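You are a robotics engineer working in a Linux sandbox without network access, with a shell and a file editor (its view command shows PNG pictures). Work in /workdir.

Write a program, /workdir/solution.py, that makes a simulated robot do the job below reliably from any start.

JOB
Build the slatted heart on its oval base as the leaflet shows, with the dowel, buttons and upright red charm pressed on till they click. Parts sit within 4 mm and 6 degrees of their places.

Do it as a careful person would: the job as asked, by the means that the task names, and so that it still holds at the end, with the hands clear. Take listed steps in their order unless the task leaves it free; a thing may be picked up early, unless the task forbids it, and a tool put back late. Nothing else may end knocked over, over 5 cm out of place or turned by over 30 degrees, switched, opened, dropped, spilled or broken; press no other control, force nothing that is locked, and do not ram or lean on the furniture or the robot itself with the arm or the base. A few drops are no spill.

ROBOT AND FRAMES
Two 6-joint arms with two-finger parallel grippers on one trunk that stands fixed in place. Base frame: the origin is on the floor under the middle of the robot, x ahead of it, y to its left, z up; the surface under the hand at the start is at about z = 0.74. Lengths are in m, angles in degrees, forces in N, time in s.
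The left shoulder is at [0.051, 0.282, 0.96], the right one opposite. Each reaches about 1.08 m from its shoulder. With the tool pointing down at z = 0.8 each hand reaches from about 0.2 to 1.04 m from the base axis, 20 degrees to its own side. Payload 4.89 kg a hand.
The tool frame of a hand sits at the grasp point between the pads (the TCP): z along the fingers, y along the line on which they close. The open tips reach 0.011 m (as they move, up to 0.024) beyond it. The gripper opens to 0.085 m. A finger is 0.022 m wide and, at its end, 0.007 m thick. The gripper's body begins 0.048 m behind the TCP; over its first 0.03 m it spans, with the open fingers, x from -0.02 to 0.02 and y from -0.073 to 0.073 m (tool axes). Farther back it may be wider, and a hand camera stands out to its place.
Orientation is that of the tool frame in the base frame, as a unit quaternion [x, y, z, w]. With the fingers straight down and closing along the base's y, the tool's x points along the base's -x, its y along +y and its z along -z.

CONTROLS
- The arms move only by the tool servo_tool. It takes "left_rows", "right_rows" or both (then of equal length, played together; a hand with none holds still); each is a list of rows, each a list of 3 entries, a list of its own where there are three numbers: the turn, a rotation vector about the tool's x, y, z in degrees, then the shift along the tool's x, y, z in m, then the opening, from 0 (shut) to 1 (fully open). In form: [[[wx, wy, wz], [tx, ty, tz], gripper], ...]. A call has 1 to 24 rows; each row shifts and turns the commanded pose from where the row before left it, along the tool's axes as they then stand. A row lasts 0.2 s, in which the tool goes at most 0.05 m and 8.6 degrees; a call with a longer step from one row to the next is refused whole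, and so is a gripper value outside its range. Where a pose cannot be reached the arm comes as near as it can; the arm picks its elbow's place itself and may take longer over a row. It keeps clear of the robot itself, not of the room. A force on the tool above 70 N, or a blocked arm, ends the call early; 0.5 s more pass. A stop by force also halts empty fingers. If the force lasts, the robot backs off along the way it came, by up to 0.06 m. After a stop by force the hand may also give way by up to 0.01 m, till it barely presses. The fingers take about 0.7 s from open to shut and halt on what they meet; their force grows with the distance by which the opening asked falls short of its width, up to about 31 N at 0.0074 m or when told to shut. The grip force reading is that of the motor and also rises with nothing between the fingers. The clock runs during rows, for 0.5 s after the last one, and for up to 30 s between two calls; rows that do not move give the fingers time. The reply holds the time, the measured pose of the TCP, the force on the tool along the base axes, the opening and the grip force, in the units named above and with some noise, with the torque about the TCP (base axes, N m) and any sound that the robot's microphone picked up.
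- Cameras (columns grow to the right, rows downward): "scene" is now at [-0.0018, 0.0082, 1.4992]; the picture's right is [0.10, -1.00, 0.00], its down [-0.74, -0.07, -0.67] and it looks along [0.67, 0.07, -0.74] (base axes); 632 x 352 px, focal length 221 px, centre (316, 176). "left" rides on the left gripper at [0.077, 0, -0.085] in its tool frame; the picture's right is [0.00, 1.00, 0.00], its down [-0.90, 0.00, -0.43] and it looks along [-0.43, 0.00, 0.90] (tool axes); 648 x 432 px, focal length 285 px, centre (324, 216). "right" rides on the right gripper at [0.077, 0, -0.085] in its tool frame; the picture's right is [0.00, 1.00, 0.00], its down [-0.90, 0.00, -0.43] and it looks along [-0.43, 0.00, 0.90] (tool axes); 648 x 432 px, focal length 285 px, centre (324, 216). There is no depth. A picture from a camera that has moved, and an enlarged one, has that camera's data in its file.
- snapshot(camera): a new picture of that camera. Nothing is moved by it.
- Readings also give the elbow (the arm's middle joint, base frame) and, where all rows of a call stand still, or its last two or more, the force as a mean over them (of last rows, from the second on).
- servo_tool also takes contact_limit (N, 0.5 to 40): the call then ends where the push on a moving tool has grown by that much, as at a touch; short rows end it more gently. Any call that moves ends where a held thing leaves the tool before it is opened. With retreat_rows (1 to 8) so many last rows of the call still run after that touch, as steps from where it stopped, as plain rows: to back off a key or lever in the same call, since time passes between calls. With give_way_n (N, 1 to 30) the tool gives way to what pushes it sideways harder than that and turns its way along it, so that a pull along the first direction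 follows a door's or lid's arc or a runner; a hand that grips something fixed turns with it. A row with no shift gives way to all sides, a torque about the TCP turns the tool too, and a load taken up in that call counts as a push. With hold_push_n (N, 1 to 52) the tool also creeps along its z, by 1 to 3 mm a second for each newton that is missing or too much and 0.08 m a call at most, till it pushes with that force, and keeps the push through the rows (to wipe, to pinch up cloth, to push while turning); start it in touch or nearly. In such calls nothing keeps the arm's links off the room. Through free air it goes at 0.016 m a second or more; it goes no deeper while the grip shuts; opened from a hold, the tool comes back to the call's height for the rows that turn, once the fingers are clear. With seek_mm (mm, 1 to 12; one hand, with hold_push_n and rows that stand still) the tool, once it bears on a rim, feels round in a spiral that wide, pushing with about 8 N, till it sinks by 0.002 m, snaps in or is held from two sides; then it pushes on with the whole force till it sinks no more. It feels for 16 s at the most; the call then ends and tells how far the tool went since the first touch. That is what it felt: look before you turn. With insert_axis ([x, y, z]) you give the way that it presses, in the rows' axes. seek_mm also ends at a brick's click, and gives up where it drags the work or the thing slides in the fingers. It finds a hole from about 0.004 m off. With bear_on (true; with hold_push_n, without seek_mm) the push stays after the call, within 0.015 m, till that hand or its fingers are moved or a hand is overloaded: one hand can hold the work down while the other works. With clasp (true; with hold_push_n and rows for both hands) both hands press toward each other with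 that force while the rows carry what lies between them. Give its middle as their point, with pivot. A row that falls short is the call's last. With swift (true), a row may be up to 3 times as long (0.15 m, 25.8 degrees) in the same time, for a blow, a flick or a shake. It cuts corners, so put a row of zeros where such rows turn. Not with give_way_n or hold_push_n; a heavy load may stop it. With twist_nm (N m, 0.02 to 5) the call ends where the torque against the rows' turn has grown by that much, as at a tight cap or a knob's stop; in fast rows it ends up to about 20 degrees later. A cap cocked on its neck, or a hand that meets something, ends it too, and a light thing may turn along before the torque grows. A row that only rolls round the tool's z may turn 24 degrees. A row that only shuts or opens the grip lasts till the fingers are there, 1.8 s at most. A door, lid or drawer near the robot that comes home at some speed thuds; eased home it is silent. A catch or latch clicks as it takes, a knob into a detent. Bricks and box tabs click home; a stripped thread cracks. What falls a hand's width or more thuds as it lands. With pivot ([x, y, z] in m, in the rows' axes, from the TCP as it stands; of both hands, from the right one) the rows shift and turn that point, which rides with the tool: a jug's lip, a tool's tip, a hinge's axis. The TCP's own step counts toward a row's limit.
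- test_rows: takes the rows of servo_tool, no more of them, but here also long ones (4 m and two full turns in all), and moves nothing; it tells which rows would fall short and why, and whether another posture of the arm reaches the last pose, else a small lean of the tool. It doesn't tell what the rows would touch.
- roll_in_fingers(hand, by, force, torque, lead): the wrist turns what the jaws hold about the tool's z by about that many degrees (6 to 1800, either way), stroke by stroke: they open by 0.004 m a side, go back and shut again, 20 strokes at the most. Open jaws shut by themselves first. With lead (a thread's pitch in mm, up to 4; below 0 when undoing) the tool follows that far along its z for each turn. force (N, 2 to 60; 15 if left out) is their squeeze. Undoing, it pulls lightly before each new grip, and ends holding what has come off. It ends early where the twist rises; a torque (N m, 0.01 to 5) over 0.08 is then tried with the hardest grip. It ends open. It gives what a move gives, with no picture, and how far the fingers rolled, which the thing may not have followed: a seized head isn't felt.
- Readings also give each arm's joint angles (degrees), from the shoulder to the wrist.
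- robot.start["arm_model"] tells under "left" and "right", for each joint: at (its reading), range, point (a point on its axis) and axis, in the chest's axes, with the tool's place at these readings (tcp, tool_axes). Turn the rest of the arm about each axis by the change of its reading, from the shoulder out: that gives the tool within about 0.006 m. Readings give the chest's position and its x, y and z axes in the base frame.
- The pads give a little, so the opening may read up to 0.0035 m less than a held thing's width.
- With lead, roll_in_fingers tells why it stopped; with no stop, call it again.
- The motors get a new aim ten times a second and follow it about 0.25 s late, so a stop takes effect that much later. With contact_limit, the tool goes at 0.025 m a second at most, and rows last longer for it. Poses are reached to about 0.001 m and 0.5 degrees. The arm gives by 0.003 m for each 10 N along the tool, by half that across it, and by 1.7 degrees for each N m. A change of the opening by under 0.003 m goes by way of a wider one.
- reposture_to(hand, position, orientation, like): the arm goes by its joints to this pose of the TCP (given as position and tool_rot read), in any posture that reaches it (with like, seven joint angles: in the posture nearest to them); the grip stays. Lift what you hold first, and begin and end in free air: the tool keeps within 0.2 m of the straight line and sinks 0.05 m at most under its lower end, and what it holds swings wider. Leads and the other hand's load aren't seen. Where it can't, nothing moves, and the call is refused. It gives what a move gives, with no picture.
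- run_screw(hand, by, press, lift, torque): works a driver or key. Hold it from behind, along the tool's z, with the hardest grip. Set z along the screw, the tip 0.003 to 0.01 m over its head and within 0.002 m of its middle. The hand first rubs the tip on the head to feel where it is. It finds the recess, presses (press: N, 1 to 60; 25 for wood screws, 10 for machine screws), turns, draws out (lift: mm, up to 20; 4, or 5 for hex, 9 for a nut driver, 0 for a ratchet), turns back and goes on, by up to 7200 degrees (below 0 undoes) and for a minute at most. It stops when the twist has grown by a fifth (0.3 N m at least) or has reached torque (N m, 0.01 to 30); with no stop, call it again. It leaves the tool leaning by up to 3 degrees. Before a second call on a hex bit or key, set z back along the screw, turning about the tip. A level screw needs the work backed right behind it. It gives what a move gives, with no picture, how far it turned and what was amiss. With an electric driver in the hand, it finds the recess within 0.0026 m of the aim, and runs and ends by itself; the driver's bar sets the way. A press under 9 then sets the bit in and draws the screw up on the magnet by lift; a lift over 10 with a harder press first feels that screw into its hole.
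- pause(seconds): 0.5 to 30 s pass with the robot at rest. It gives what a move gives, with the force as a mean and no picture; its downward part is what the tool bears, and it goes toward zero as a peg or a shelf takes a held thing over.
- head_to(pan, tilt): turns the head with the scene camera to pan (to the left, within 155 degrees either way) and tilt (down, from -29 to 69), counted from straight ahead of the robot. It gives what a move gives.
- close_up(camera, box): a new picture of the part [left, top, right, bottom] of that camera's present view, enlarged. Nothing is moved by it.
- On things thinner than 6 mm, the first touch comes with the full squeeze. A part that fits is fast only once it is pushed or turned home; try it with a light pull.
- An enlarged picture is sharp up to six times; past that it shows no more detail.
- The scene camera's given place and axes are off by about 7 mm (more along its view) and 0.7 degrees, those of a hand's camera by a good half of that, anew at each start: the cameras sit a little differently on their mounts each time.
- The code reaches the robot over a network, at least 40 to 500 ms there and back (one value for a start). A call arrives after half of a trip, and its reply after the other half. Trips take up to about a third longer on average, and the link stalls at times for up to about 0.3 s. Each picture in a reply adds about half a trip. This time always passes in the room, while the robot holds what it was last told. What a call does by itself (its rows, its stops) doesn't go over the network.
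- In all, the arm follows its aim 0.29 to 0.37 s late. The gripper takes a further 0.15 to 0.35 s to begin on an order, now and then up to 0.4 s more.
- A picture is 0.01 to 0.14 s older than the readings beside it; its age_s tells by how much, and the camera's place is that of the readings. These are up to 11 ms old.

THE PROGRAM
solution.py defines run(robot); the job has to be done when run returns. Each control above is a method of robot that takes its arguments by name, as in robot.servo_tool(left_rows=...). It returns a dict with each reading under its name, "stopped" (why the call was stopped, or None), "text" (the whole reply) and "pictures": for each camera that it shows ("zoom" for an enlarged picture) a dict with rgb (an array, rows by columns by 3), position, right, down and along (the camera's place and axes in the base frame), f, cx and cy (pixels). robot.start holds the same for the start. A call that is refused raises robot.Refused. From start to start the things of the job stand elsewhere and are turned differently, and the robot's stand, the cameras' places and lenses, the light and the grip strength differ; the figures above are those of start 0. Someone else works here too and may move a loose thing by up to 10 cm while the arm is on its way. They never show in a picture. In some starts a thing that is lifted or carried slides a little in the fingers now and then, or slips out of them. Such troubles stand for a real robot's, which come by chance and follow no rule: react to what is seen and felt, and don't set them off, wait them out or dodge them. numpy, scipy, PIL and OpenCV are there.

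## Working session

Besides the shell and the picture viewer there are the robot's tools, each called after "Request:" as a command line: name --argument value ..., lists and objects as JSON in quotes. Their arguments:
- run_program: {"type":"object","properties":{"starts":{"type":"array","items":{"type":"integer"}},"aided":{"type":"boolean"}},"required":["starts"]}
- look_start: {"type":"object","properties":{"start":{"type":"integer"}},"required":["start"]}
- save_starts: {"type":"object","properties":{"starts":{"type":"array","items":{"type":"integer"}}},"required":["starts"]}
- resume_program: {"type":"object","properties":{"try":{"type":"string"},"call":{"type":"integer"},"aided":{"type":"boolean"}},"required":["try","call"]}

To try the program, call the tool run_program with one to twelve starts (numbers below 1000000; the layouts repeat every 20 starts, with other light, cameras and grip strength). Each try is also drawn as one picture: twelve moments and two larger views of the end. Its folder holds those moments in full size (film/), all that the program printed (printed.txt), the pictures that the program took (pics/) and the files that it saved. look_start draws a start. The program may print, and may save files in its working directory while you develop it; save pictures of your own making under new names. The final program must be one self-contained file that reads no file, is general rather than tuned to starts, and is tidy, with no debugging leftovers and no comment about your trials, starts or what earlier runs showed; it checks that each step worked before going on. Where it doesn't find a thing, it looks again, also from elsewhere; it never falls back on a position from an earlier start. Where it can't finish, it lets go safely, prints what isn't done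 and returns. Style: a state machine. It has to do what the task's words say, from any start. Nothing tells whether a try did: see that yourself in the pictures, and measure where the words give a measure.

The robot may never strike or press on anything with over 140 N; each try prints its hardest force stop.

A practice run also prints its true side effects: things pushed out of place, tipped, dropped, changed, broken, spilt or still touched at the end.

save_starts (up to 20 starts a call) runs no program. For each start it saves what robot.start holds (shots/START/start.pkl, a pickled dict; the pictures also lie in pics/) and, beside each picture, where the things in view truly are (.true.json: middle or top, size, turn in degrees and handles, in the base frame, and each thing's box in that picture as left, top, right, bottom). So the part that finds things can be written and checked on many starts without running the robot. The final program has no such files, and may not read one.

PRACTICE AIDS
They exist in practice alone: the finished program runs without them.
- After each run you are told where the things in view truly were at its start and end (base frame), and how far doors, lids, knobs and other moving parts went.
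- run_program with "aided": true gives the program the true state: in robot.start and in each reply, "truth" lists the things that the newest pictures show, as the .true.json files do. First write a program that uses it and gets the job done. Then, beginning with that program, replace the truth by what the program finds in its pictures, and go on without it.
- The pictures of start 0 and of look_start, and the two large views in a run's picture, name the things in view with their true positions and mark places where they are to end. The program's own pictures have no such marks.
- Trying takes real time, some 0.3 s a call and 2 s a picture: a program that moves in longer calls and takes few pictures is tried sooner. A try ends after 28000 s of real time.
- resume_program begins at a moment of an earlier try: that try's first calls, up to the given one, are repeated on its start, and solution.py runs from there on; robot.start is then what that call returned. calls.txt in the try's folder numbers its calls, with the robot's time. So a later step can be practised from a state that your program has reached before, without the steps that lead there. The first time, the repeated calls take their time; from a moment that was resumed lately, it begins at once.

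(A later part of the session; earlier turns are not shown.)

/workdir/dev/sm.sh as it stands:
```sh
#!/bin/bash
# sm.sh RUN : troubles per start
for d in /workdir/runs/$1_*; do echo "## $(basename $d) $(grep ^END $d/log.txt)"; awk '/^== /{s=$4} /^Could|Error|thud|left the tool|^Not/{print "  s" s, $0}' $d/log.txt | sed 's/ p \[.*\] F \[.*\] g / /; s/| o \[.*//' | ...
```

Request:
run_program --starts '[20,23,24,26,27,29,31,32,34,36,37,39]'

```text
start 20: the program ran to its end; ended at 1391 s after 707 calls; force stops 0; side effects: none; picture: runs/056_start20/film.png
truly, at the start (base frame, m): oval base middle [0.709, 0.045, 0.749], turned 173.0 degrees; large bead middle [0.658, -0.363, 0.757], turned -70.0 degrees; large bead middle [0.863, -0.278, 0.752], turned 15.0 degrees; large bead middle [0.517, -0.05, 0.752], turned 122.0 degrees; batten frame middle [0.715, -0.169, 0.761], turned 73.0 degrees; white slat middle [0.766, 0.333, 0.756], turned -95.0 degrees; blue slat middle [0.631, 0.345, 0.756], turned -95.0 degrees; purple slat middle [0.692, 0.339, 0.76], turned -95.0 degrees; black slat middle [0.561, 0.351, 0.756], turned -95.0 degrees; square dowel middle [0.8, -0.34, 0.844], turned -90.0 degrees; wooden button middle [0.864, -0.043, 0.747], turned 93.0 degrees; wooden button middle [0.56, -0.322, 0.752], turned -54.0 degrees; wooden button middle [0.948, -0.344, 0.747], turned -29.0 degrees; wooden button middle [0.826, -0.219, 0.752], turned -159.0 degrees; wooden button middle [0.589, -0.014, 0.747], turned -173.0 degrees; wooden button middle [0.605, -0.143, 0.752], turned 151.0 degrees
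truly, at the end (base frame, m): oval base middle [0.596, 0.089, 0.749], turned 90.0 degrees; large bead middle [0.596, 0.089, 0.8], turned 109.0 degrees; large bead middle [0.596, 0.09, 0.823], turned 104.0 degrees; large bead middle [0.596, 0.088, 0.777], turned 123.0 degrees; batten frame middle [0.589, 0.089, 0.953], turned -91.0 degrees; white slat middle [0.585, 0.089, 0.873], turned -91.0 degrees; blue slat middle [0.584, 0.09, 0.926], turned -91.0 degrees; purple slat middle [0.579, 0.09, 0.965], turned -91.0 degrees; black slat middle [0.582, 0.089, 1.016], turned -91.0 degrees; square dowel middle [0.596, 0.089, 0.844], turned -91.0 degrees; wooden button middle [0.574, 0.062, 0.926], turned -90.0 degrees; wooden button middle [0.573, 0.116, 1.009], turned -95.0 degrees; wooden button middle [0.576, 0.116, 0.892], turned -91.0 degrees; wooden button middle [0.575, 0.116, 0.926], turned 89.0 degrees; wooden button middle [0.575, 0.062, 0.892], turned 91.0 degrees; wooden button middle [0.572, 0.062, 1.009], turned -77.0 degrees
END step 18 clicks 10 calls 707 t 1391.1

start 23: the program ran to its end; ended at 1819 s after 965 calls; force stops 0; side effects: none; picture: runs/056_start23/film.png
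truly, at the start (base frame, m): oval base middle [0.811, 0.024, 0.749], turned 171.0 degrees; large bead middle [1.027, -0.421, 0.752], turned -35.0 degrees; large bead middle [0.594, -0.315, 0.752], turned 67.0 degrees; large bead middle [0.729, -0.227, 0.757], turned -54.0 degrees; batten frame middle [0.84, -0.17, 0.761], turned -90.0 degrees; white slat middle [0.88, 0.362, 0.756], turned -98.0 degrees; blue slat middle [0.746, 0.38, 0.756], turned -98.0 degrees; purple slat middle [0.778, 0.161, 0.747], turned 8.0 degrees; black slat middle [0.676, 0.389, 0.756], turned -98.0 degrees; square dowel middle [0.9, -0.34, 0.844], turned -90.0 degrees; wooden button middle [0.691, -0.286, 0.752], turned 127.0 degrees; wooden button middle [0.825, -0.333, 0.752], turned -23.0 degrees; wooden button middle [0.683, 0.055, 0.747], turned -21.0 degrees; wooden button middle [0.865, -0.262, 0.752], turned -155.0 degrees; wooden button middle [0.656, -0.333, 0.752], turned 137.0 degrees; wooden button middle [0.778, -0.357, 0.752], turned 77.0 degrees
truly, at the end (base frame, m): oval base middle [0.649, 0.011, 0.749], turned 89.0 degrees; large bead middle [0.649, 0.011, 0.823], turned 54.0 degrees; large bead middle [0.649, 0.011, 0.8], turned 142.0 degrees; large bead middle [0.649, 0.011, 0.777], turned -42.0 degrees; batten frame middle [0.642, 0.011, 0.953], turned -90.0 degrees; white slat middle [0.638, 0.011, 0.873], turned -90.0 degrees; blue slat middle [0.637, 0.011, 0.926], turned -90.0 degrees; purple slat middle [0.632, 0.011, 0.965], turned -90.0 degrees; black slat middle [0.635, 0.01, 1.016], turned -90.0 degrees; square dowel middle [0.649, 0.011, 0.844], turned -90.0 degrees; wooden button middle [0.626, -0.016, 0.965], turned 89.0 degrees; wooden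 button middle [0.627, -0.016, 0.926], turned -91.0 degrees; wooden button middle [0.625, 0.037, 1.009], turned -91.0 degrees; wooden button middle [0.628, 0.038, 0.892], turned 90.0 degrees; wooden button middle [0.625, -0.017, 1.009], turned 89.0 degrees; wooden button middle [0.627, 0.038, 0.926], turned -177.0 degrees
END step 18 clicks 10 calls 965 t 1819.1

start 24: the program ran to its end; ended at 1896 s after 893 calls; force stops 0; side effects: none; picture: runs/056_start24/film.png
truly, at the start (base frame, m): oval base middle [0.846, 0.048, 0.749], turned -87.0 degrees; large bead middle [0.911, -0.081, 0.752], turned -31.0 degrees; large bead middle [0.702, -0.43, 0.752], turned 64.0 degrees; large bead middle [1.056, -0.256, 0.752], turned -119.0 degrees; batten frame middle [0.679, -0.02, 0.756], turned -104.0 degrees; white slat middle [0.886, 0.347, 0.756], turned -103.0 degrees; blue slat middle [0.754, 0.377, 0.756], turned -103.0 degrees; purple slat middle [0.813, 0.363, 0.76], turned -103.0 degrees; black slat middle [0.685, 0.392, 0.756], turned -103.0 degrees; square dowel middle [0.9, -0.34, 0.844], turned -90.0 degrees; wooden button middle [0.956, -0.013, 0.747], turned 111.0 degrees; wooden button middle [0.734, -0.327, 0.752], turned 178.0 degrees; wooden button middle [0.603, -0.244, 0.747], turned -117.0 degrees; wooden button middle [0.644, -0.36, 0.752], turned 66.0 degrees; wooden button middle [0.691, 0.096, 0.747], turned 23.0 degrees; wooden button middle [0.763, -0.12, 0.752], turned 177.0 degrees
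truly, at the end (base frame, m): oval base middle [0.648, 0.011, 0.749], turned -91.0 degrees; large bead middle [0.648, 0.012, 0.8], turned -32.0 degrees; large bead middle [0.648, 0.011, 0.777], turned -127.0 degrees; large bead middle [0.647, 0.011, 0.823], turned -46.0 degrees; batten frame middle [0.64, 0.012, 0.953], turned -91.0 degrees; white slat middle [0.637, 0.011, 0.873], turned -91.0 degrees; blue slat middle [0.636, 0.011, 0.926], turned -91.0 degrees; purple slat middle [0.631, 0.012, 0.965], turned -91.0 degrees; black slat middle [0.634, 0.012, 1.016], turned -91.0 degrees; square dowel middle [0.648, 0.011, 0.844], turned 0.0 degrees; wooden button middle [0.625, -0.015, 0.926], turned -90.0 degrees; wooden button middle [0.626, 0.039, 0.965], turned 85.0 degrees; wooden button middle [0.624, -0.015, 1.009], turned -91.0 degrees; wooden button middle [0.626, -0.015, 0.892], turned 89.0 degrees; wooden button middle [0.625, 0.039, 1.009], turned -91.0 degrees; wooden button middle [0.627, 0.039, 0.892], turned -91.0 degrees
END step 18 clicks 10 calls 893 t 1895.5

start 26: the program ran to its end; ended at 1451 s after 816 calls; force stops 0; side effects: none; picture: runs/056_start26/film.png
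truly, at the start (base frame, m): oval base middle [0.794, 0.024, 0.749], turned 103.0 degrees; large bead middle [0.915, -0.143, 0.752], turned 113.0 degrees; large bead middle [0.698, -0.244, 0.757], turned 135.0 degrees; large bead middle [0.617, -0.309, 0.757], turned 144.0 degrees; batten frame middle [0.807, -0.252, 0.761], turned -147.0 degrees; white slat middle [0.849, 0.31, 0.756], turned -93.0 degrees; blue slat middle [0.714, 0.318, 0.756], turned -93.0 degrees; purple slat middle [0.775, 0.314, 0.76], turned -93.0 degrees; black slat middle [0.644, 0.322, 0.756], turned -93.0 degrees; square dowel middle [0.85, -0.39, 0.844], turned -90.0 degrees; wooden button middle [0.639, -0.085, 0.747], turned 21.0 degrees; wooden button middle [0.565, 0.016, 0.747], turned -44.0 degrees; wooden button middle [0.54, -0.276, 0.747], turned 50.0 degrees; wooden button middle [0.677, 0.103, 0.747], turned 164.0 degrees; wooden button middle [0.701, -0.503, 0.747], turned -175.0 degrees; wooden button middle [0.657, -0.017, 0.747], turned -3.0 degrees
truly, at the end (base frame, m): oval base middle [0.598, -0.041, 0.749], turned 89.0 degrees; large bead middle [0.598, -0.041, 0.823], turned -163.0 degrees; large bead middle [0.597, -0.042, 0.777], turned 151.0 degrees; large bead middle [0.598, -0.042, 0.8], turned 126.0 degrees; batten frame middle [0.591, -0.041, 0.953], turned -90.0 degrees; white slat middle [0.586, -0.041, 0.874], turned -90.0 degrees; blue slat middle [0.586, -0.041, 0.926], turned -90.0 degrees; purple slat middle [0.582, -0.04, 0.965], turned -90.0 degrees; black slat middle [0.585, -0.041, 1.016], turned -90.0 degrees; square dowel middle [0.598, -0.041, 0.844], turned 0.0 degrees; wooden button middle [0.576, -0.068, 0.893], turned 90.0 degrees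; wooden button middle [0.576, -0.014, 0.966], turned -91.0 degrees; wooden button middle [0.576, -0.014, 0.927], turned 90.0 degrees; wooden button middle [0.576, -0.014, 0.893], turned 88.0 degrees; wooden button middle [0.576, -0.014, 1.01], turned 89.0 degrees; wooden button middle [0.576, -0.068, 0.966], turned -89.0 degrees
END step 18 clicks 10 calls 816 t 1451.3

start 27: the program ran to its end; ended at 1884 s after 920 calls; force stops 0; side effects: none; picture: runs/056_start27/film.png
truly, at the start (base frame, m): oval base middle [0.797, 0.008, 0.749], turned -176.0 degrees; large bead middle [0.674, -0.273, 0.757], turned -79.0 degrees; large bead middle [0.822, -0.4, 0.752], turned -173.0 degrees; large bead middle [0.55, 0.013, 0.752], turned -62.0 degrees; batten frame middle [0.712, -0.157, 0.761], turned 83.0 degrees; white slat middle [0.799, 0.335, 0.756], turned -94.0 degrees; blue slat middle [0.664, 0.345, 0.756], turned -94.0 degrees; purple slat middle [0.725, 0.34, 0.76], turned -94.0 degrees; black slat middle [0.594, 0.35, 0.756], turned -94.0 degrees; square dowel middle [0.8, -0.34, 0.844], turned -90.0 degrees; wooden button middle [0.598, 0.061, 0.747], turned -158.0 degrees; wooden button middle [0.701, -0.485, 0.747], turned -125.0 degrees; wooden button middle [0.718, -0.4, 0.747], turned 162.0 degrees; wooden button middle [0.662, 0.037, 0.747], turned 153.0 degrees; wooden button middle [0.664, -0.008, 0.747], turned 0.0 degrees; wooden button middle [0.649, -0.231, 0.752], turned 27.0 degrees
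truly, at the end (base frame, m): oval base middle [0.599, 0.089, 0.749], turned -91.0 degrees; large bead middle [0.599, 0.088, 0.8], turned -54.0 degrees; large bead middle [0.599, 0.089, 0.823], turned 8.0 degrees; large bead middle [0.599, 0.088, 0.777], turned -2.0 degrees; batten frame middle [0.592, 0.089, 0.953], turned -91.0 degrees; white slat middle [0.588, 0.089, 0.873], turned -91.0 degrees; blue slat middle [0.587, 0.089, 0.926], turned -91.0 degrees; purple slat middle [0.582, 0.089, 0.965], turned -90.0 degrees; black slat middle [0.585, 0.088, 1.016], turned -91.0 degrees; square dowel middle [0.599, 0.089, 0.844], turned 90.0 degrees; wooden button middle [0.577, 0.062, 0.926], turned -91.0 degrees; wooden button middle [0.577, 0.116, 0.965], turned -89.0 degrees; wooden button middle [0.578, 0.116, 0.926], turned -90.0 degrees; wooden button middle [0.575, 0.062, 1.009], turned -91.0 degrees; wooden button middle [0.578, 0.116, 0.892], turned 89.0 degrees; wooden button middle [0.576, 0.062, 0.965], turned 91.0 degrees
END step 18 clicks 10 calls 920 t 1883.6

start 29: the program ran to its end; ended at 2149 s after 940 calls; force stops 0; side effects: none; picture: runs/056_start29/film.png
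truly, at the start (base frame, m): oval base middle [0.723, 0.021, 0.749], turned 78.0 degrees; large bead middle [0.614, -0.239, 0.757], turned -67.0 degrees; large bead middle [0.68, -0.337, 0.757], turned -101.0 degrees; large bead middle [0.548, -0.106, 0.752], turned -9.0 degrees; batten frame middle [0.525, 0.055, 0.756], turned -104.0 degrees; white slat middle [0.714, 0.296, 0.756], turned -95.0 degrees; blue slat middle [0.579, 0.308, 0.756], turned -95.0 degrees; purple slat middle [0.64, 0.303, 0.76], turned -95.0 degrees; black slat middle [0.509, 0.315, 0.756], turned -95.0 degrees; square dowel middle [0.75, -0.39, 0.844], turned -90.0 degrees; wooden button middle [0.722, -0.212, 0.752], turned -34.0 degrees; wooden button middle [0.464, -0.079, 0.747], turned -147.0 degrees; wooden button middle [0.764, -0.14, 0.747], turned 175.0 degrees; wooden button middle [0.633, -0.122, 0.747], turned -104.0 degrees; wooden button middle [0.852, -0.248, 0.747], turned -121.0 degrees; wooden button middle [0.529, -0.195, 0.752], turned 135.0 degrees
truly, at the end (base frame, m): oval base middle [0.577, 0.055, 0.749], turned 87.0 degrees; large bead middle [0.577, 0.055, 0.777], turned -53.0 degrees; large bead middle [0.577, 0.055, 0.823], turned -90.0 degrees; large bead middle [0.578, 0.055, 0.8], turned 24.0 degrees; batten frame middle [0.569, 0.055, 0.953], turned -92.0 degrees; white slat middle [0.566, 0.055, 0.873], turned -92.0 degrees; blue slat middle [0.565, 0.056, 0.926], turned -92.0 degrees; purple slat middle [0.56, 0.056, 0.965], turned -92.0 degrees; black slat middle [0.532, 0.06, 0.762], turned -115.0 degrees; square dowel middle [0.577, 0.055, 0.844], turned -2.0 degrees; wooden button middle [0.722, -0.212, 0.752], turned -34.0 degrees;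 wooden button middle [0.464, -0.079, 0.747], turned -147.0 degrees; wooden button middle [0.764, -0.14, 0.747], turned 175.0 degrees; wooden button middle [0.633, -0.122, 0.747], turned -104.0 degrees; wooden button middle [0.852, -0.248, 0.747], turned -121.0 degrees; wooden button middle [0.529, -0.195, 0.752], turned 135.0 degrees
Not done: black slat, button, button, button, button, button, button, button, button, charm.
END step 8 clicks 1 calls 940 t 2148.8

start 31: the program ran to its end; ended at 878 s after 508 calls; force stops 0; side effects: none; picture: runs/056_start31/film.png
truly, at the start (base frame, m): oval base middle [0.685, 0.052, 0.749], turned 79.0 degrees; large bead middle [0.596, -0.105, 0.752], turned -65.0 degrees; large bead middle [0.743, -0.117, 0.752], turned -68.0 degrees; large bead middle [0.46, -0.24, 0.752], turned -29.0 degrees; batten frame middle [0.693, -0.235, 0.761], turned -90.0 degrees; white slat middle [0.733, 0.323, 0.756], turned -94.0 degrees; blue slat middle [0.598, 0.333, 0.756], turned -94.0 degrees; purple slat middle [0.658, 0.328, 0.76], turned -94.0 degrees; black slat middle [0.528, 0.338, 0.756], turned -94.0 degrees; square dowel middle [0.753, -0.405, 0.844], turned -90.0 degrees; wooden button middle [0.567, 0.126, 0.747], turned -31.0 degrees; wooden button middle [0.509, -0.038, 0.747], turned -49.0 degrees; wooden button middle [0.835, -0.313, 0.747], turned -92.0 degrees; wooden button middle [0.738, -0.141, 0.747], turned 46.0 degrees; wooden button middle [0.486, -0.086, 0.747], turned 124.0 degrees; wooden button middle [0.45, -0.321, 0.747], turned 2.0 degrees
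truly, at the end (base frame, m): oval base middle [0.577, 0.08, 0.749], turned 89.0 degrees; large bead middle [0.577, 0.08, 0.777], turned -34.0 degrees; large bead middle [0.577, 0.079, 0.8], turned -91.0 degrees; large bead middle [0.577, 0.079, 0.823], turned -126.0 degrees; batten frame middle [0.57, 0.08, 0.953], turned -91.0 degrees; white slat middle [0.565, 0.079, 0.873], turned -91.0 degrees; blue slat middle [0.565, 0.079, 0.926], turned -91.0 degrees; purple slat middle [0.558, 0.08, 0.965], turned -87.0 degrees; black slat middle [0.564, 0.08, 1.016], turned -91.0 degrees; square dowel middle [0.577, 0.08, 0.844], turned -1.0 degrees; wooden button middle [0.569, -0.23, 0.752], turned -46.0 degrees; wooden button middle [0.509, -0.038, 0.747], turned -49.0 degrees; wooden button middle [0.835, -0.313, 0.747], turned -92.0 degrees; wooden button middle [0.738, -0.141, 0.747], turned 46.0 degrees; wooden button middle [0.486, -0.086, 0.747], turned 124.0 degrees; wooden button middle [0.555, 0.107, 1.01], turned 91.0 degrees
Not done: button, button, button, button, button, button, button, charm.
END step 10 clicks 2 calls 508 t 878.2

start 32: the program ran to its end; ended at 1486 s after 821 calls; force stops 0; side effects: none; picture: runs/056_start32/film.png
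truly, at the start (base frame, m): oval base middle [0.512, -0.131, 0.749], turned -104.0 degrees; large bead middle [0.349, -0.292, 0.757], turned -54.0 degrees; large bead middle [0.345, -0.474, 0.757], turned -89.0 degrees; large bead middle [0.632, -0.257, 0.752], turned -163.0 degrees; batten frame middle [0.477, -0.337, 0.761], turned -136.0 degrees; white slat middle [0.53, 0.139, 0.756], turned -90.0 degrees; blue slat middle [0.395, 0.14, 0.756], turned -90.0 degrees; purple slat middle [0.456, 0.14, 0.76], turned -90.0 degrees; black slat middle [0.325, 0.14, 0.756], turned -90.0 degrees; square dowel middle [0.55, -0.49, 0.844], turned -90.0 degrees; wooden button middle [0.385, -0.076, 0.747], turned 155.0 degrees; wooden button middle [0.261, -0.281, 0.747], turned 32.0 degrees; wooden button middle [0.286, -0.091, 0.747], turned 62.0 degrees; wooden button middle [0.328, -0.222, 0.747], turned 88.0 degrees; wooden button middle [0.439, -0.617, 0.747], turned 97.0 degrees; wooden button middle [0.606, -0.379, 0.747], turned -145.0 degrees
truly, at the end (base frame, m): oval base middle [0.562, -0.105, 0.749], turned -93.0 degrees; large bead middle [0.562, -0.105, 0.8], turned -42.0 degrees; large bead middle [0.562, -0.105, 0.777], turned -165.0 degrees; large bead middle [0.562, -0.105, 0.823], turned -165.0 degrees; batten frame middle [0.555, -0.105, 0.953], turned -92.0 degrees; white slat middle [0.552, -0.105, 0.873], turned -92.0 degrees; blue slat middle [0.55, -0.105, 0.926], turned -92.0 degrees; purple slat middle [0.545, -0.104, 0.965], turned -92.0 degrees; black slat middle [0.548, -0.104, 1.016], turned -92.0 degrees; square dowel middle [0.562, -0.105, 0.844], turned 88.0 degrees; wooden button middle [0.539, -0.077, 1.009], turned 84.0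 degrees; wooden button middle [0.54, -0.131, 0.892], turned -99.0 degrees; wooden button middle [0.537, -0.131, 1.009], turned 88.0 degrees; wooden button middle [0.538, -0.131, 0.965], turned 88.0 degrees; wooden button middle [0.541, -0.077, 0.926], turned 87.0 degrees; wooden button middle [0.539, -0.131, 0.926], turned 90.0 degrees
END step 18 clicks 10 calls 821 t 1486.4

start 34: the program ran to its end; ended at 779 s after 458 calls; force stops 0; side effects: none; picture: runs/056_start34/film.png
truly, at the start (base frame, m): oval base middle [0.58, 0.004, 0.749], turned 27.0 degrees; large bead middle [0.345, -0.157, 0.752], turned 102.0 degrees; large bead middle [0.776, -0.299, 0.752], turned -104.0 degrees; large bead middle [0.391, -0.473, 0.752], turned -73.0 degrees; batten frame middle [0.59, -0.22, 0.761], turned -90.0 degrees; white slat middle [0.627, 0.295, 0.756], turned -98.0 degrees; blue slat middle [0.493, 0.315, 0.756], turned -98.0 degrees; purple slat middle [0.553, 0.306, 0.76], turned -98.0 degrees; black slat middle [0.424, 0.325, 0.756], turned -98.0 degrees; square dowel middle [0.65, -0.39, 0.844], turned -90.0 degrees; wooden button middle [0.546, -0.328, 0.752], turned -30.0 degrees; wooden button middle [0.395, 0.041, 0.747], turned 84.0 degrees; wooden button middle [0.592, -0.122, 0.747], turned -36.0 degrees; wooden button middle [0.407, -0.108, 0.747], turned -171.0 degrees; red heart charm middle [0.515, -0.5, 0.746], turned 53.0 degrees; slat tray middle [0.528, 0.31, 0.748], turned -98.0 degrees
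truly, at the end (base frame, m): oval base middle [0.547, 0.058, 0.749], turned 89.0 degrees; large bead middle [0.547, 0.058, 0.777], turned 42.0 degrees; large bead middle [0.547, 0.059, 0.823], turned -90.0 degrees; large bead middle [0.547, 0.058, 0.8], turned 135.0 degrees; batten frame middle [0.54, 0.058, 0.953], turned -90.0 degrees; white slat middle [0.627, 0.295, 0.756], turned -98.0 degrees; blue slat middle [0.493, 0.315, 0.756], turned -98.0 degrees; purple slat middle [0.553, 0.306, 0.76], turned -98.0 degrees; black slat middle [0.424, 0.325, 0.756], turned -98.0 degrees; square dowel middle [0.547, 0.058, 0.844], turned -180.0 degrees; wooden button middle [0.427, -0.388, 0.752], turned -6.0 degrees; wooden button middle [0.35, -0.266, 0.747], turned -66.0 degrees; wooden button middle [0.448, -0.252, 0.752], turned -147.0 degrees; wooden button middle [0.546, -0.328, 0.752], turned -30.0 degrees; wooden button middle [0.395, 0.041, 0.747], turned 84.0 degrees; wooden button middle [0.592, -0.122, 0.747], turned -36.0 degrees
Not done: white slat, blue slat, purple slat, black slat, button, button, button, button, button, button, button, button, charm.
END step 5 clicks 1 calls 458 t 779.3

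start 36: the program ran to its end; ended at 1621 s after 861 calls; force stops 0; side effects: none; picture: runs/056_start36/film.png
truly, at the start (base frame, m): oval base middle [0.834, 0.047, 0.749], turned 175.0 degrees; large bead middle [0.684, 0.064, 0.752], turned -46.0 degrees; large bead middle [0.604, -0.111, 0.757], turned 68.0 degrees; large bead middle [0.595, 0.105, 0.752], turned -73.0 degrees; batten frame middle [0.79, -0.12, 0.761], turned -90.0 degrees; white slat middle [0.841, 0.352, 0.756], turned -91.0 degrees; blue slat middle [0.705, 0.355, 0.756], turned -91.0 degrees; purple slat middle [0.766, 0.354, 0.76], turned -91.0 degrees; black slat middle [0.635, 0.357, 0.756], turned -91.0 degrees; square dowel middle [0.85, -0.29, 0.844], turned -90.0 degrees; wooden button middle [0.584, 0.031, 0.747], turned -28.0 degrees; wooden button middle [0.702, -0.29, 0.752], turned 50.0 degrees; wooden button middle [0.676, -0.381, 0.747], turned 5.0 degrees; wooden button middle [0.722, -0.397, 0.747], turned -59.0 degrees; wooden button middle [0.668, 0.139, 0.747], turned 26.0 degrees; wooden button middle [0.664, -0.044, 0.747], turned 3.0 degrees
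truly, at the end (base frame, m): oval base middle [0.603, 0.102, 0.749], turned 93.0 degrees; large bead middle [0.603, 0.102, 0.8], turned -51.0 degrees; large bead middle [0.602, 0.102, 0.823], turned 38.0 degrees; large bead middle [0.602, 0.102, 0.777], turned -26.0 degrees; batten frame middle [0.595, 0.101, 0.953], turned -88.0 degrees; white slat middle [0.592, 0.101, 0.873], turned -88.0 degrees; blue slat middle [0.591, 0.102, 0.926], turned -88.0 degrees; purple slat middle [0.586, 0.101, 0.965], turned -88.0 degrees; black slat middle [0.588, 0.101, 1.016], turned -88.0 degrees; square dowel middle [0.603, 0.102, 0.844], turned -88.0 degrees; wooden button middle [0.579, 0.128, 0.965], turned 94.0 degrees; wooden button middle [0.58, 0.128, 0.926], turned 92.0 degrees; wooden button middle [0.58, 0.074, 1.009], turned 96.0 degrees; wooden button middle [0.581, 0.074, 0.965], turned -90.0 degrees; wooden button middle [0.582, 0.074, 0.926], turned 91.0 degrees; wooden button middle [0.582, 0.074, 0.892], turned 91.0 degrees
END step 18 clicks 10 calls 861 t 1621.4

start 37: the program ran to its end; ended at 1835 s after 891 calls; force stops 0; side effects: none; picture: runs/056_start37/film.png
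truly, at the start (base frame, m): oval base middle [0.615, -0.116, 0.749], turned 174.0 degrees; large bead middle [0.368, -0.219, 0.752], turned -129.0 degrees; large bead middle [0.572, -0.227, 0.752], turned 124.0 degrees; large bead middle [0.378, -0.299, 0.757], turned 47.0 degrees; batten frame middle [0.54, -0.32, 0.761], turned -90.0 degrees; white slat middle [0.573, 0.126, 0.756], turned -89.0 degrees; blue slat middle [0.438, 0.125, 0.756], turned -89.0 degrees; purple slat middle [0.498, 0.125, 0.76], turned -89.0 degrees; black slat middle [0.367, 0.124, 0.756], turned -89.0 degrees; square dowel middle [0.6, -0.49, 0.844], turned -90.0 degrees; wooden button middle [0.688, -0.418, 0.747], turned 45.0 degrees; wooden button middle [0.481, -0.469, 0.752], turned -40.0 degrees; wooden button middle [0.464, -0.146, 0.747], turned 46.0 degrees; wooden button middle [0.478, -0.105, 0.747], turned -84.0 degrees; wooden button middle [0.419, -0.22, 0.747], turned 124.0 degrees; red heart charm middle [0.298, -0.308, 0.746], turned -103.0 degrees
truly, at the end (base frame, m): oval base middle [0.573, -0.133, 0.749], turned 87.0 degrees; large bead middle [0.573, -0.133, 0.823], turned -147.0 degrees; large bead middle [0.573, -0.133, 0.777], turned 103.0 degrees; large bead middle [0.573, -0.134, 0.8], turned 30.0 degrees; batten frame middle [0.565, -0.133, 0.953], turned -92.0 degrees; white slat middle [0.562, -0.132, 0.873], turned -92.0 degrees; blue slat middle [0.561, -0.133, 0.926], turned -92.0 degrees; purple slat middle [0.556, -0.133, 0.965], turned -92.0 degrees; black slat middle [0.559, -0.135, 1.016], turned -92.0 degrees; square dowel middle [0.573, -0.133, 0.844], turned -2.0 degrees; wooden button middle [0.549, -0.16, 0.965], turned 89.0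 degrees; wooden button middle [0.551, -0.106, 0.966], turned -95.0 degrees; wooden button middle [0.553, -0.105, 0.893], turned 87.0 degrees; wooden button middle [0.551, -0.159, 0.892], turned 87.0 degrees; wooden button middle [0.55, -0.159, 0.926], turned 91.0 degrees; wooden button middle [0.552, -0.106, 0.927], turned 91.0 degrees
END step 18 clicks 10 calls 891 t 1835.1

start 39: the program ran to its end; ended at 1498 s after 763 calls; force stops 0; side effects: none; picture: runs/056_start39/film.png
truly, at the start (base frame, m): oval base middle [0.549, -0.034, 0.749], turned -75.0 degrees; large bead middle [0.575, -0.377, 0.757], turned -45.0 degrees; large bead middle [0.422, -0.44, 0.757], turned -21.0 degrees; large bead middle [0.309, -0.139, 0.752], turned 71.0 degrees; batten frame middle [0.488, -0.27, 0.761], turned 104.0 degrees; white slat middle [0.575, 0.257, 0.756], turned -101.0 degrees; blue slat middle [0.443, 0.283, 0.756], turned -101.0 degrees; purple slat middle [0.502, 0.271, 0.76], turned -101.0 degrees; black slat middle [0.374, 0.296, 0.756], turned -101.0 degrees; square dowel middle [0.6, -0.44, 0.844], turned -90.0 degrees; wooden button middle [0.681, -0.251, 0.747], turned -62.0 degrees; wooden button middle [0.655, -0.334, 0.747], turned 172.0 degrees; wooden button middle [0.646, -0.196, 0.747], turned 91.0 degrees; wooden button middle [0.762, -0.452, 0.747], turned 14.0 degrees; wooden button middle [0.43, -0.03, 0.747], turned 41.0 degrees; wooden button middle [0.307, -0.092, 0.747], turned 144.0 degrees
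truly, at the end (base frame, m): oval base middle [0.558, 0.004, 0.749], turned -91.0 degrees; large bead middle [0.558, 0.003, 0.823], turned -18.0 degrees; large bead middle [0.558, 0.004, 0.8], turned -85.0 degrees; large bead middle [0.557, 0.005, 0.777], turned 69.0 degrees; batten frame middle [0.55, 0.004, 0.953], turned -90.0 degrees; white slat middle [0.547, 0.004, 0.873], turned -90.0 degrees; blue slat middle [0.545, 0.004, 0.926], turned -90.0 degrees; purple slat middle [0.54, 0.004, 0.965], turned -90.0 degrees; black slat middle [0.543, 0.004, 1.016], turned -90.0 degrees; square dowel middle [0.557, 0.004, 0.844], turned 90.0 degrees; wooden button middle [0.535, -0.023, 0.926], turned -92.0 degrees; wooden button middle [0.536, -0.023, 0.892], turned 92.0 degrees; wooden button middle [0.536, 0.031, 0.926], turned 92.0 degrees; wooden button middle [0.537, 0.031, 0.892], turned -88.0 degrees; wooden button middle [0.533, -0.023, 1.009], turned 89.0 degrees; wooden button middle [0.534, 0.031, 1.009], turned 86.0 degrees
END step 18 clicks 10 calls 763 t 1498.0
```

```bash
cd /workdir; dev/sm.sh 056 20 2>&1 | head -200; wc -l dev/src/*.py
```

```text
## 056_start20 END step 18 clicks 10 calls 707 t 1391.1
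      1   s6 Could not put the part in its place: the blue slat is not where it was.
## 056_start23 END step 18 clicks 10 calls 965 t 1819.1
      2   s7 Could not pick the next part up: the purple slat is not where it was.
      1   s7 Could not put the part in its place: the purple slat is not where it was.
## 056_start24 END step 18 clicks 10 calls 893 t 1895.5
      1   s1 Could not make room and set the stand where both arms can work on it: the button is not where it was.
      1   s8    #482 t962.6 l n6 0.0595 thud   
      1   s8 Could not put the part in its place: the black slat is not where it was.
## 056_start26 END step 18 clicks 10 calls 816 t 1451.3
      1   s5    #287 t483.9 l n6 0.0674 thud   
      1   s5 Could not put the part in its place: the white slat is not where it was.
      1   s7 Could not pick the next part up: the purple slat cannot be gripped like that where it lies.
## 056_start27 END step 18 clicks 10 calls 920 t 1883.6
      1   s4 Could not pick the next part up: the frame is not where it was.
      1   s6 Could not put the part in its place: the blue slat is not where it was.
## 056_start29 END step 8 clicks 1 calls 940 t 2148.8
      1   s4 Could not pick the next part up: the frame is not where it was.
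      1   s8 Could not put the part in its place: the black slat is not where it was.
     12   s8 Could not decide what comes next: the black slat is not where it was.
      1   s8 Not done: black slat, button, button, button, button, button, button, button, button, charm.
## 056_start31 END step 10 clicks 2 calls 508 t 878.2
      1   s7 Could not put the part in its place: the purple slat is not where it was.
      1   s10 Could not pick the next part up: the button is not where it was.
     12   s10 Could not pick the next part up: the left arm finds no free way.
      1   s10 Not done: button, button, button, button, button, button, button, charm.
## 056_start32 END step 18 clicks 10 calls 821 t 1486.4
      1   s7 Could not turn a slat face up: the purple slat cannot be gripped like that where it lies.
      1   s7 Could not put the part in its place: the purple slat is not where it was.
## 056_start34 END step 5 clicks 1 calls 458 t 779.3
     13   s5 Could not pick the next part up: the white slat is not where it was.
      1   s5 Not done: white slat, blue slat, purple slat, black slat, button, button, button, button, button, button, button, button, charm.
## 056_start36 END step 18 clicks 10 calls 861 t 1621.4
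      1   s5 Could not put the part in its place: the white slat is not where it was.
      1   s7 Could not pick the next part up: the purple slat cannot be gripped like that where it lies.
## 056_start37 END step 18 clicks 10 calls 891 t 1835.1
      1   s6 Could not put the part in its place: the blue slat is not where it was.
      1   s15    #745 t1525.4 r n1 0.0227 thud   
      1   s15 Could not see that the part sits: the button is not where it was.
      1   s15 Could not pick the next part up: the frame cannot be held.
## 056_start39 END step 18 clicks 10 calls 763 t 1498.0
      3   s4 Could not put the part in its place: the base with its dowel is not where it was.
      1   s5 Could not put the part in its place: the white slat is not where it was.
   123 dev/src/10_geometry.py
   243 dev/src/20_body.py
    91 dev/src/25_shapes.py
   240 dev/src/30_vision.py
   256 dev/src/35_parts.py
   140 dev/src/37_spotting.py
   167 dev/src/38_scene.py
   350 dev/src/39_planner.py
   200 dev/src/40_arm.py
   604 dev/src/50_cell.py
   257 dev/src/60_job.py
  2671 total
```

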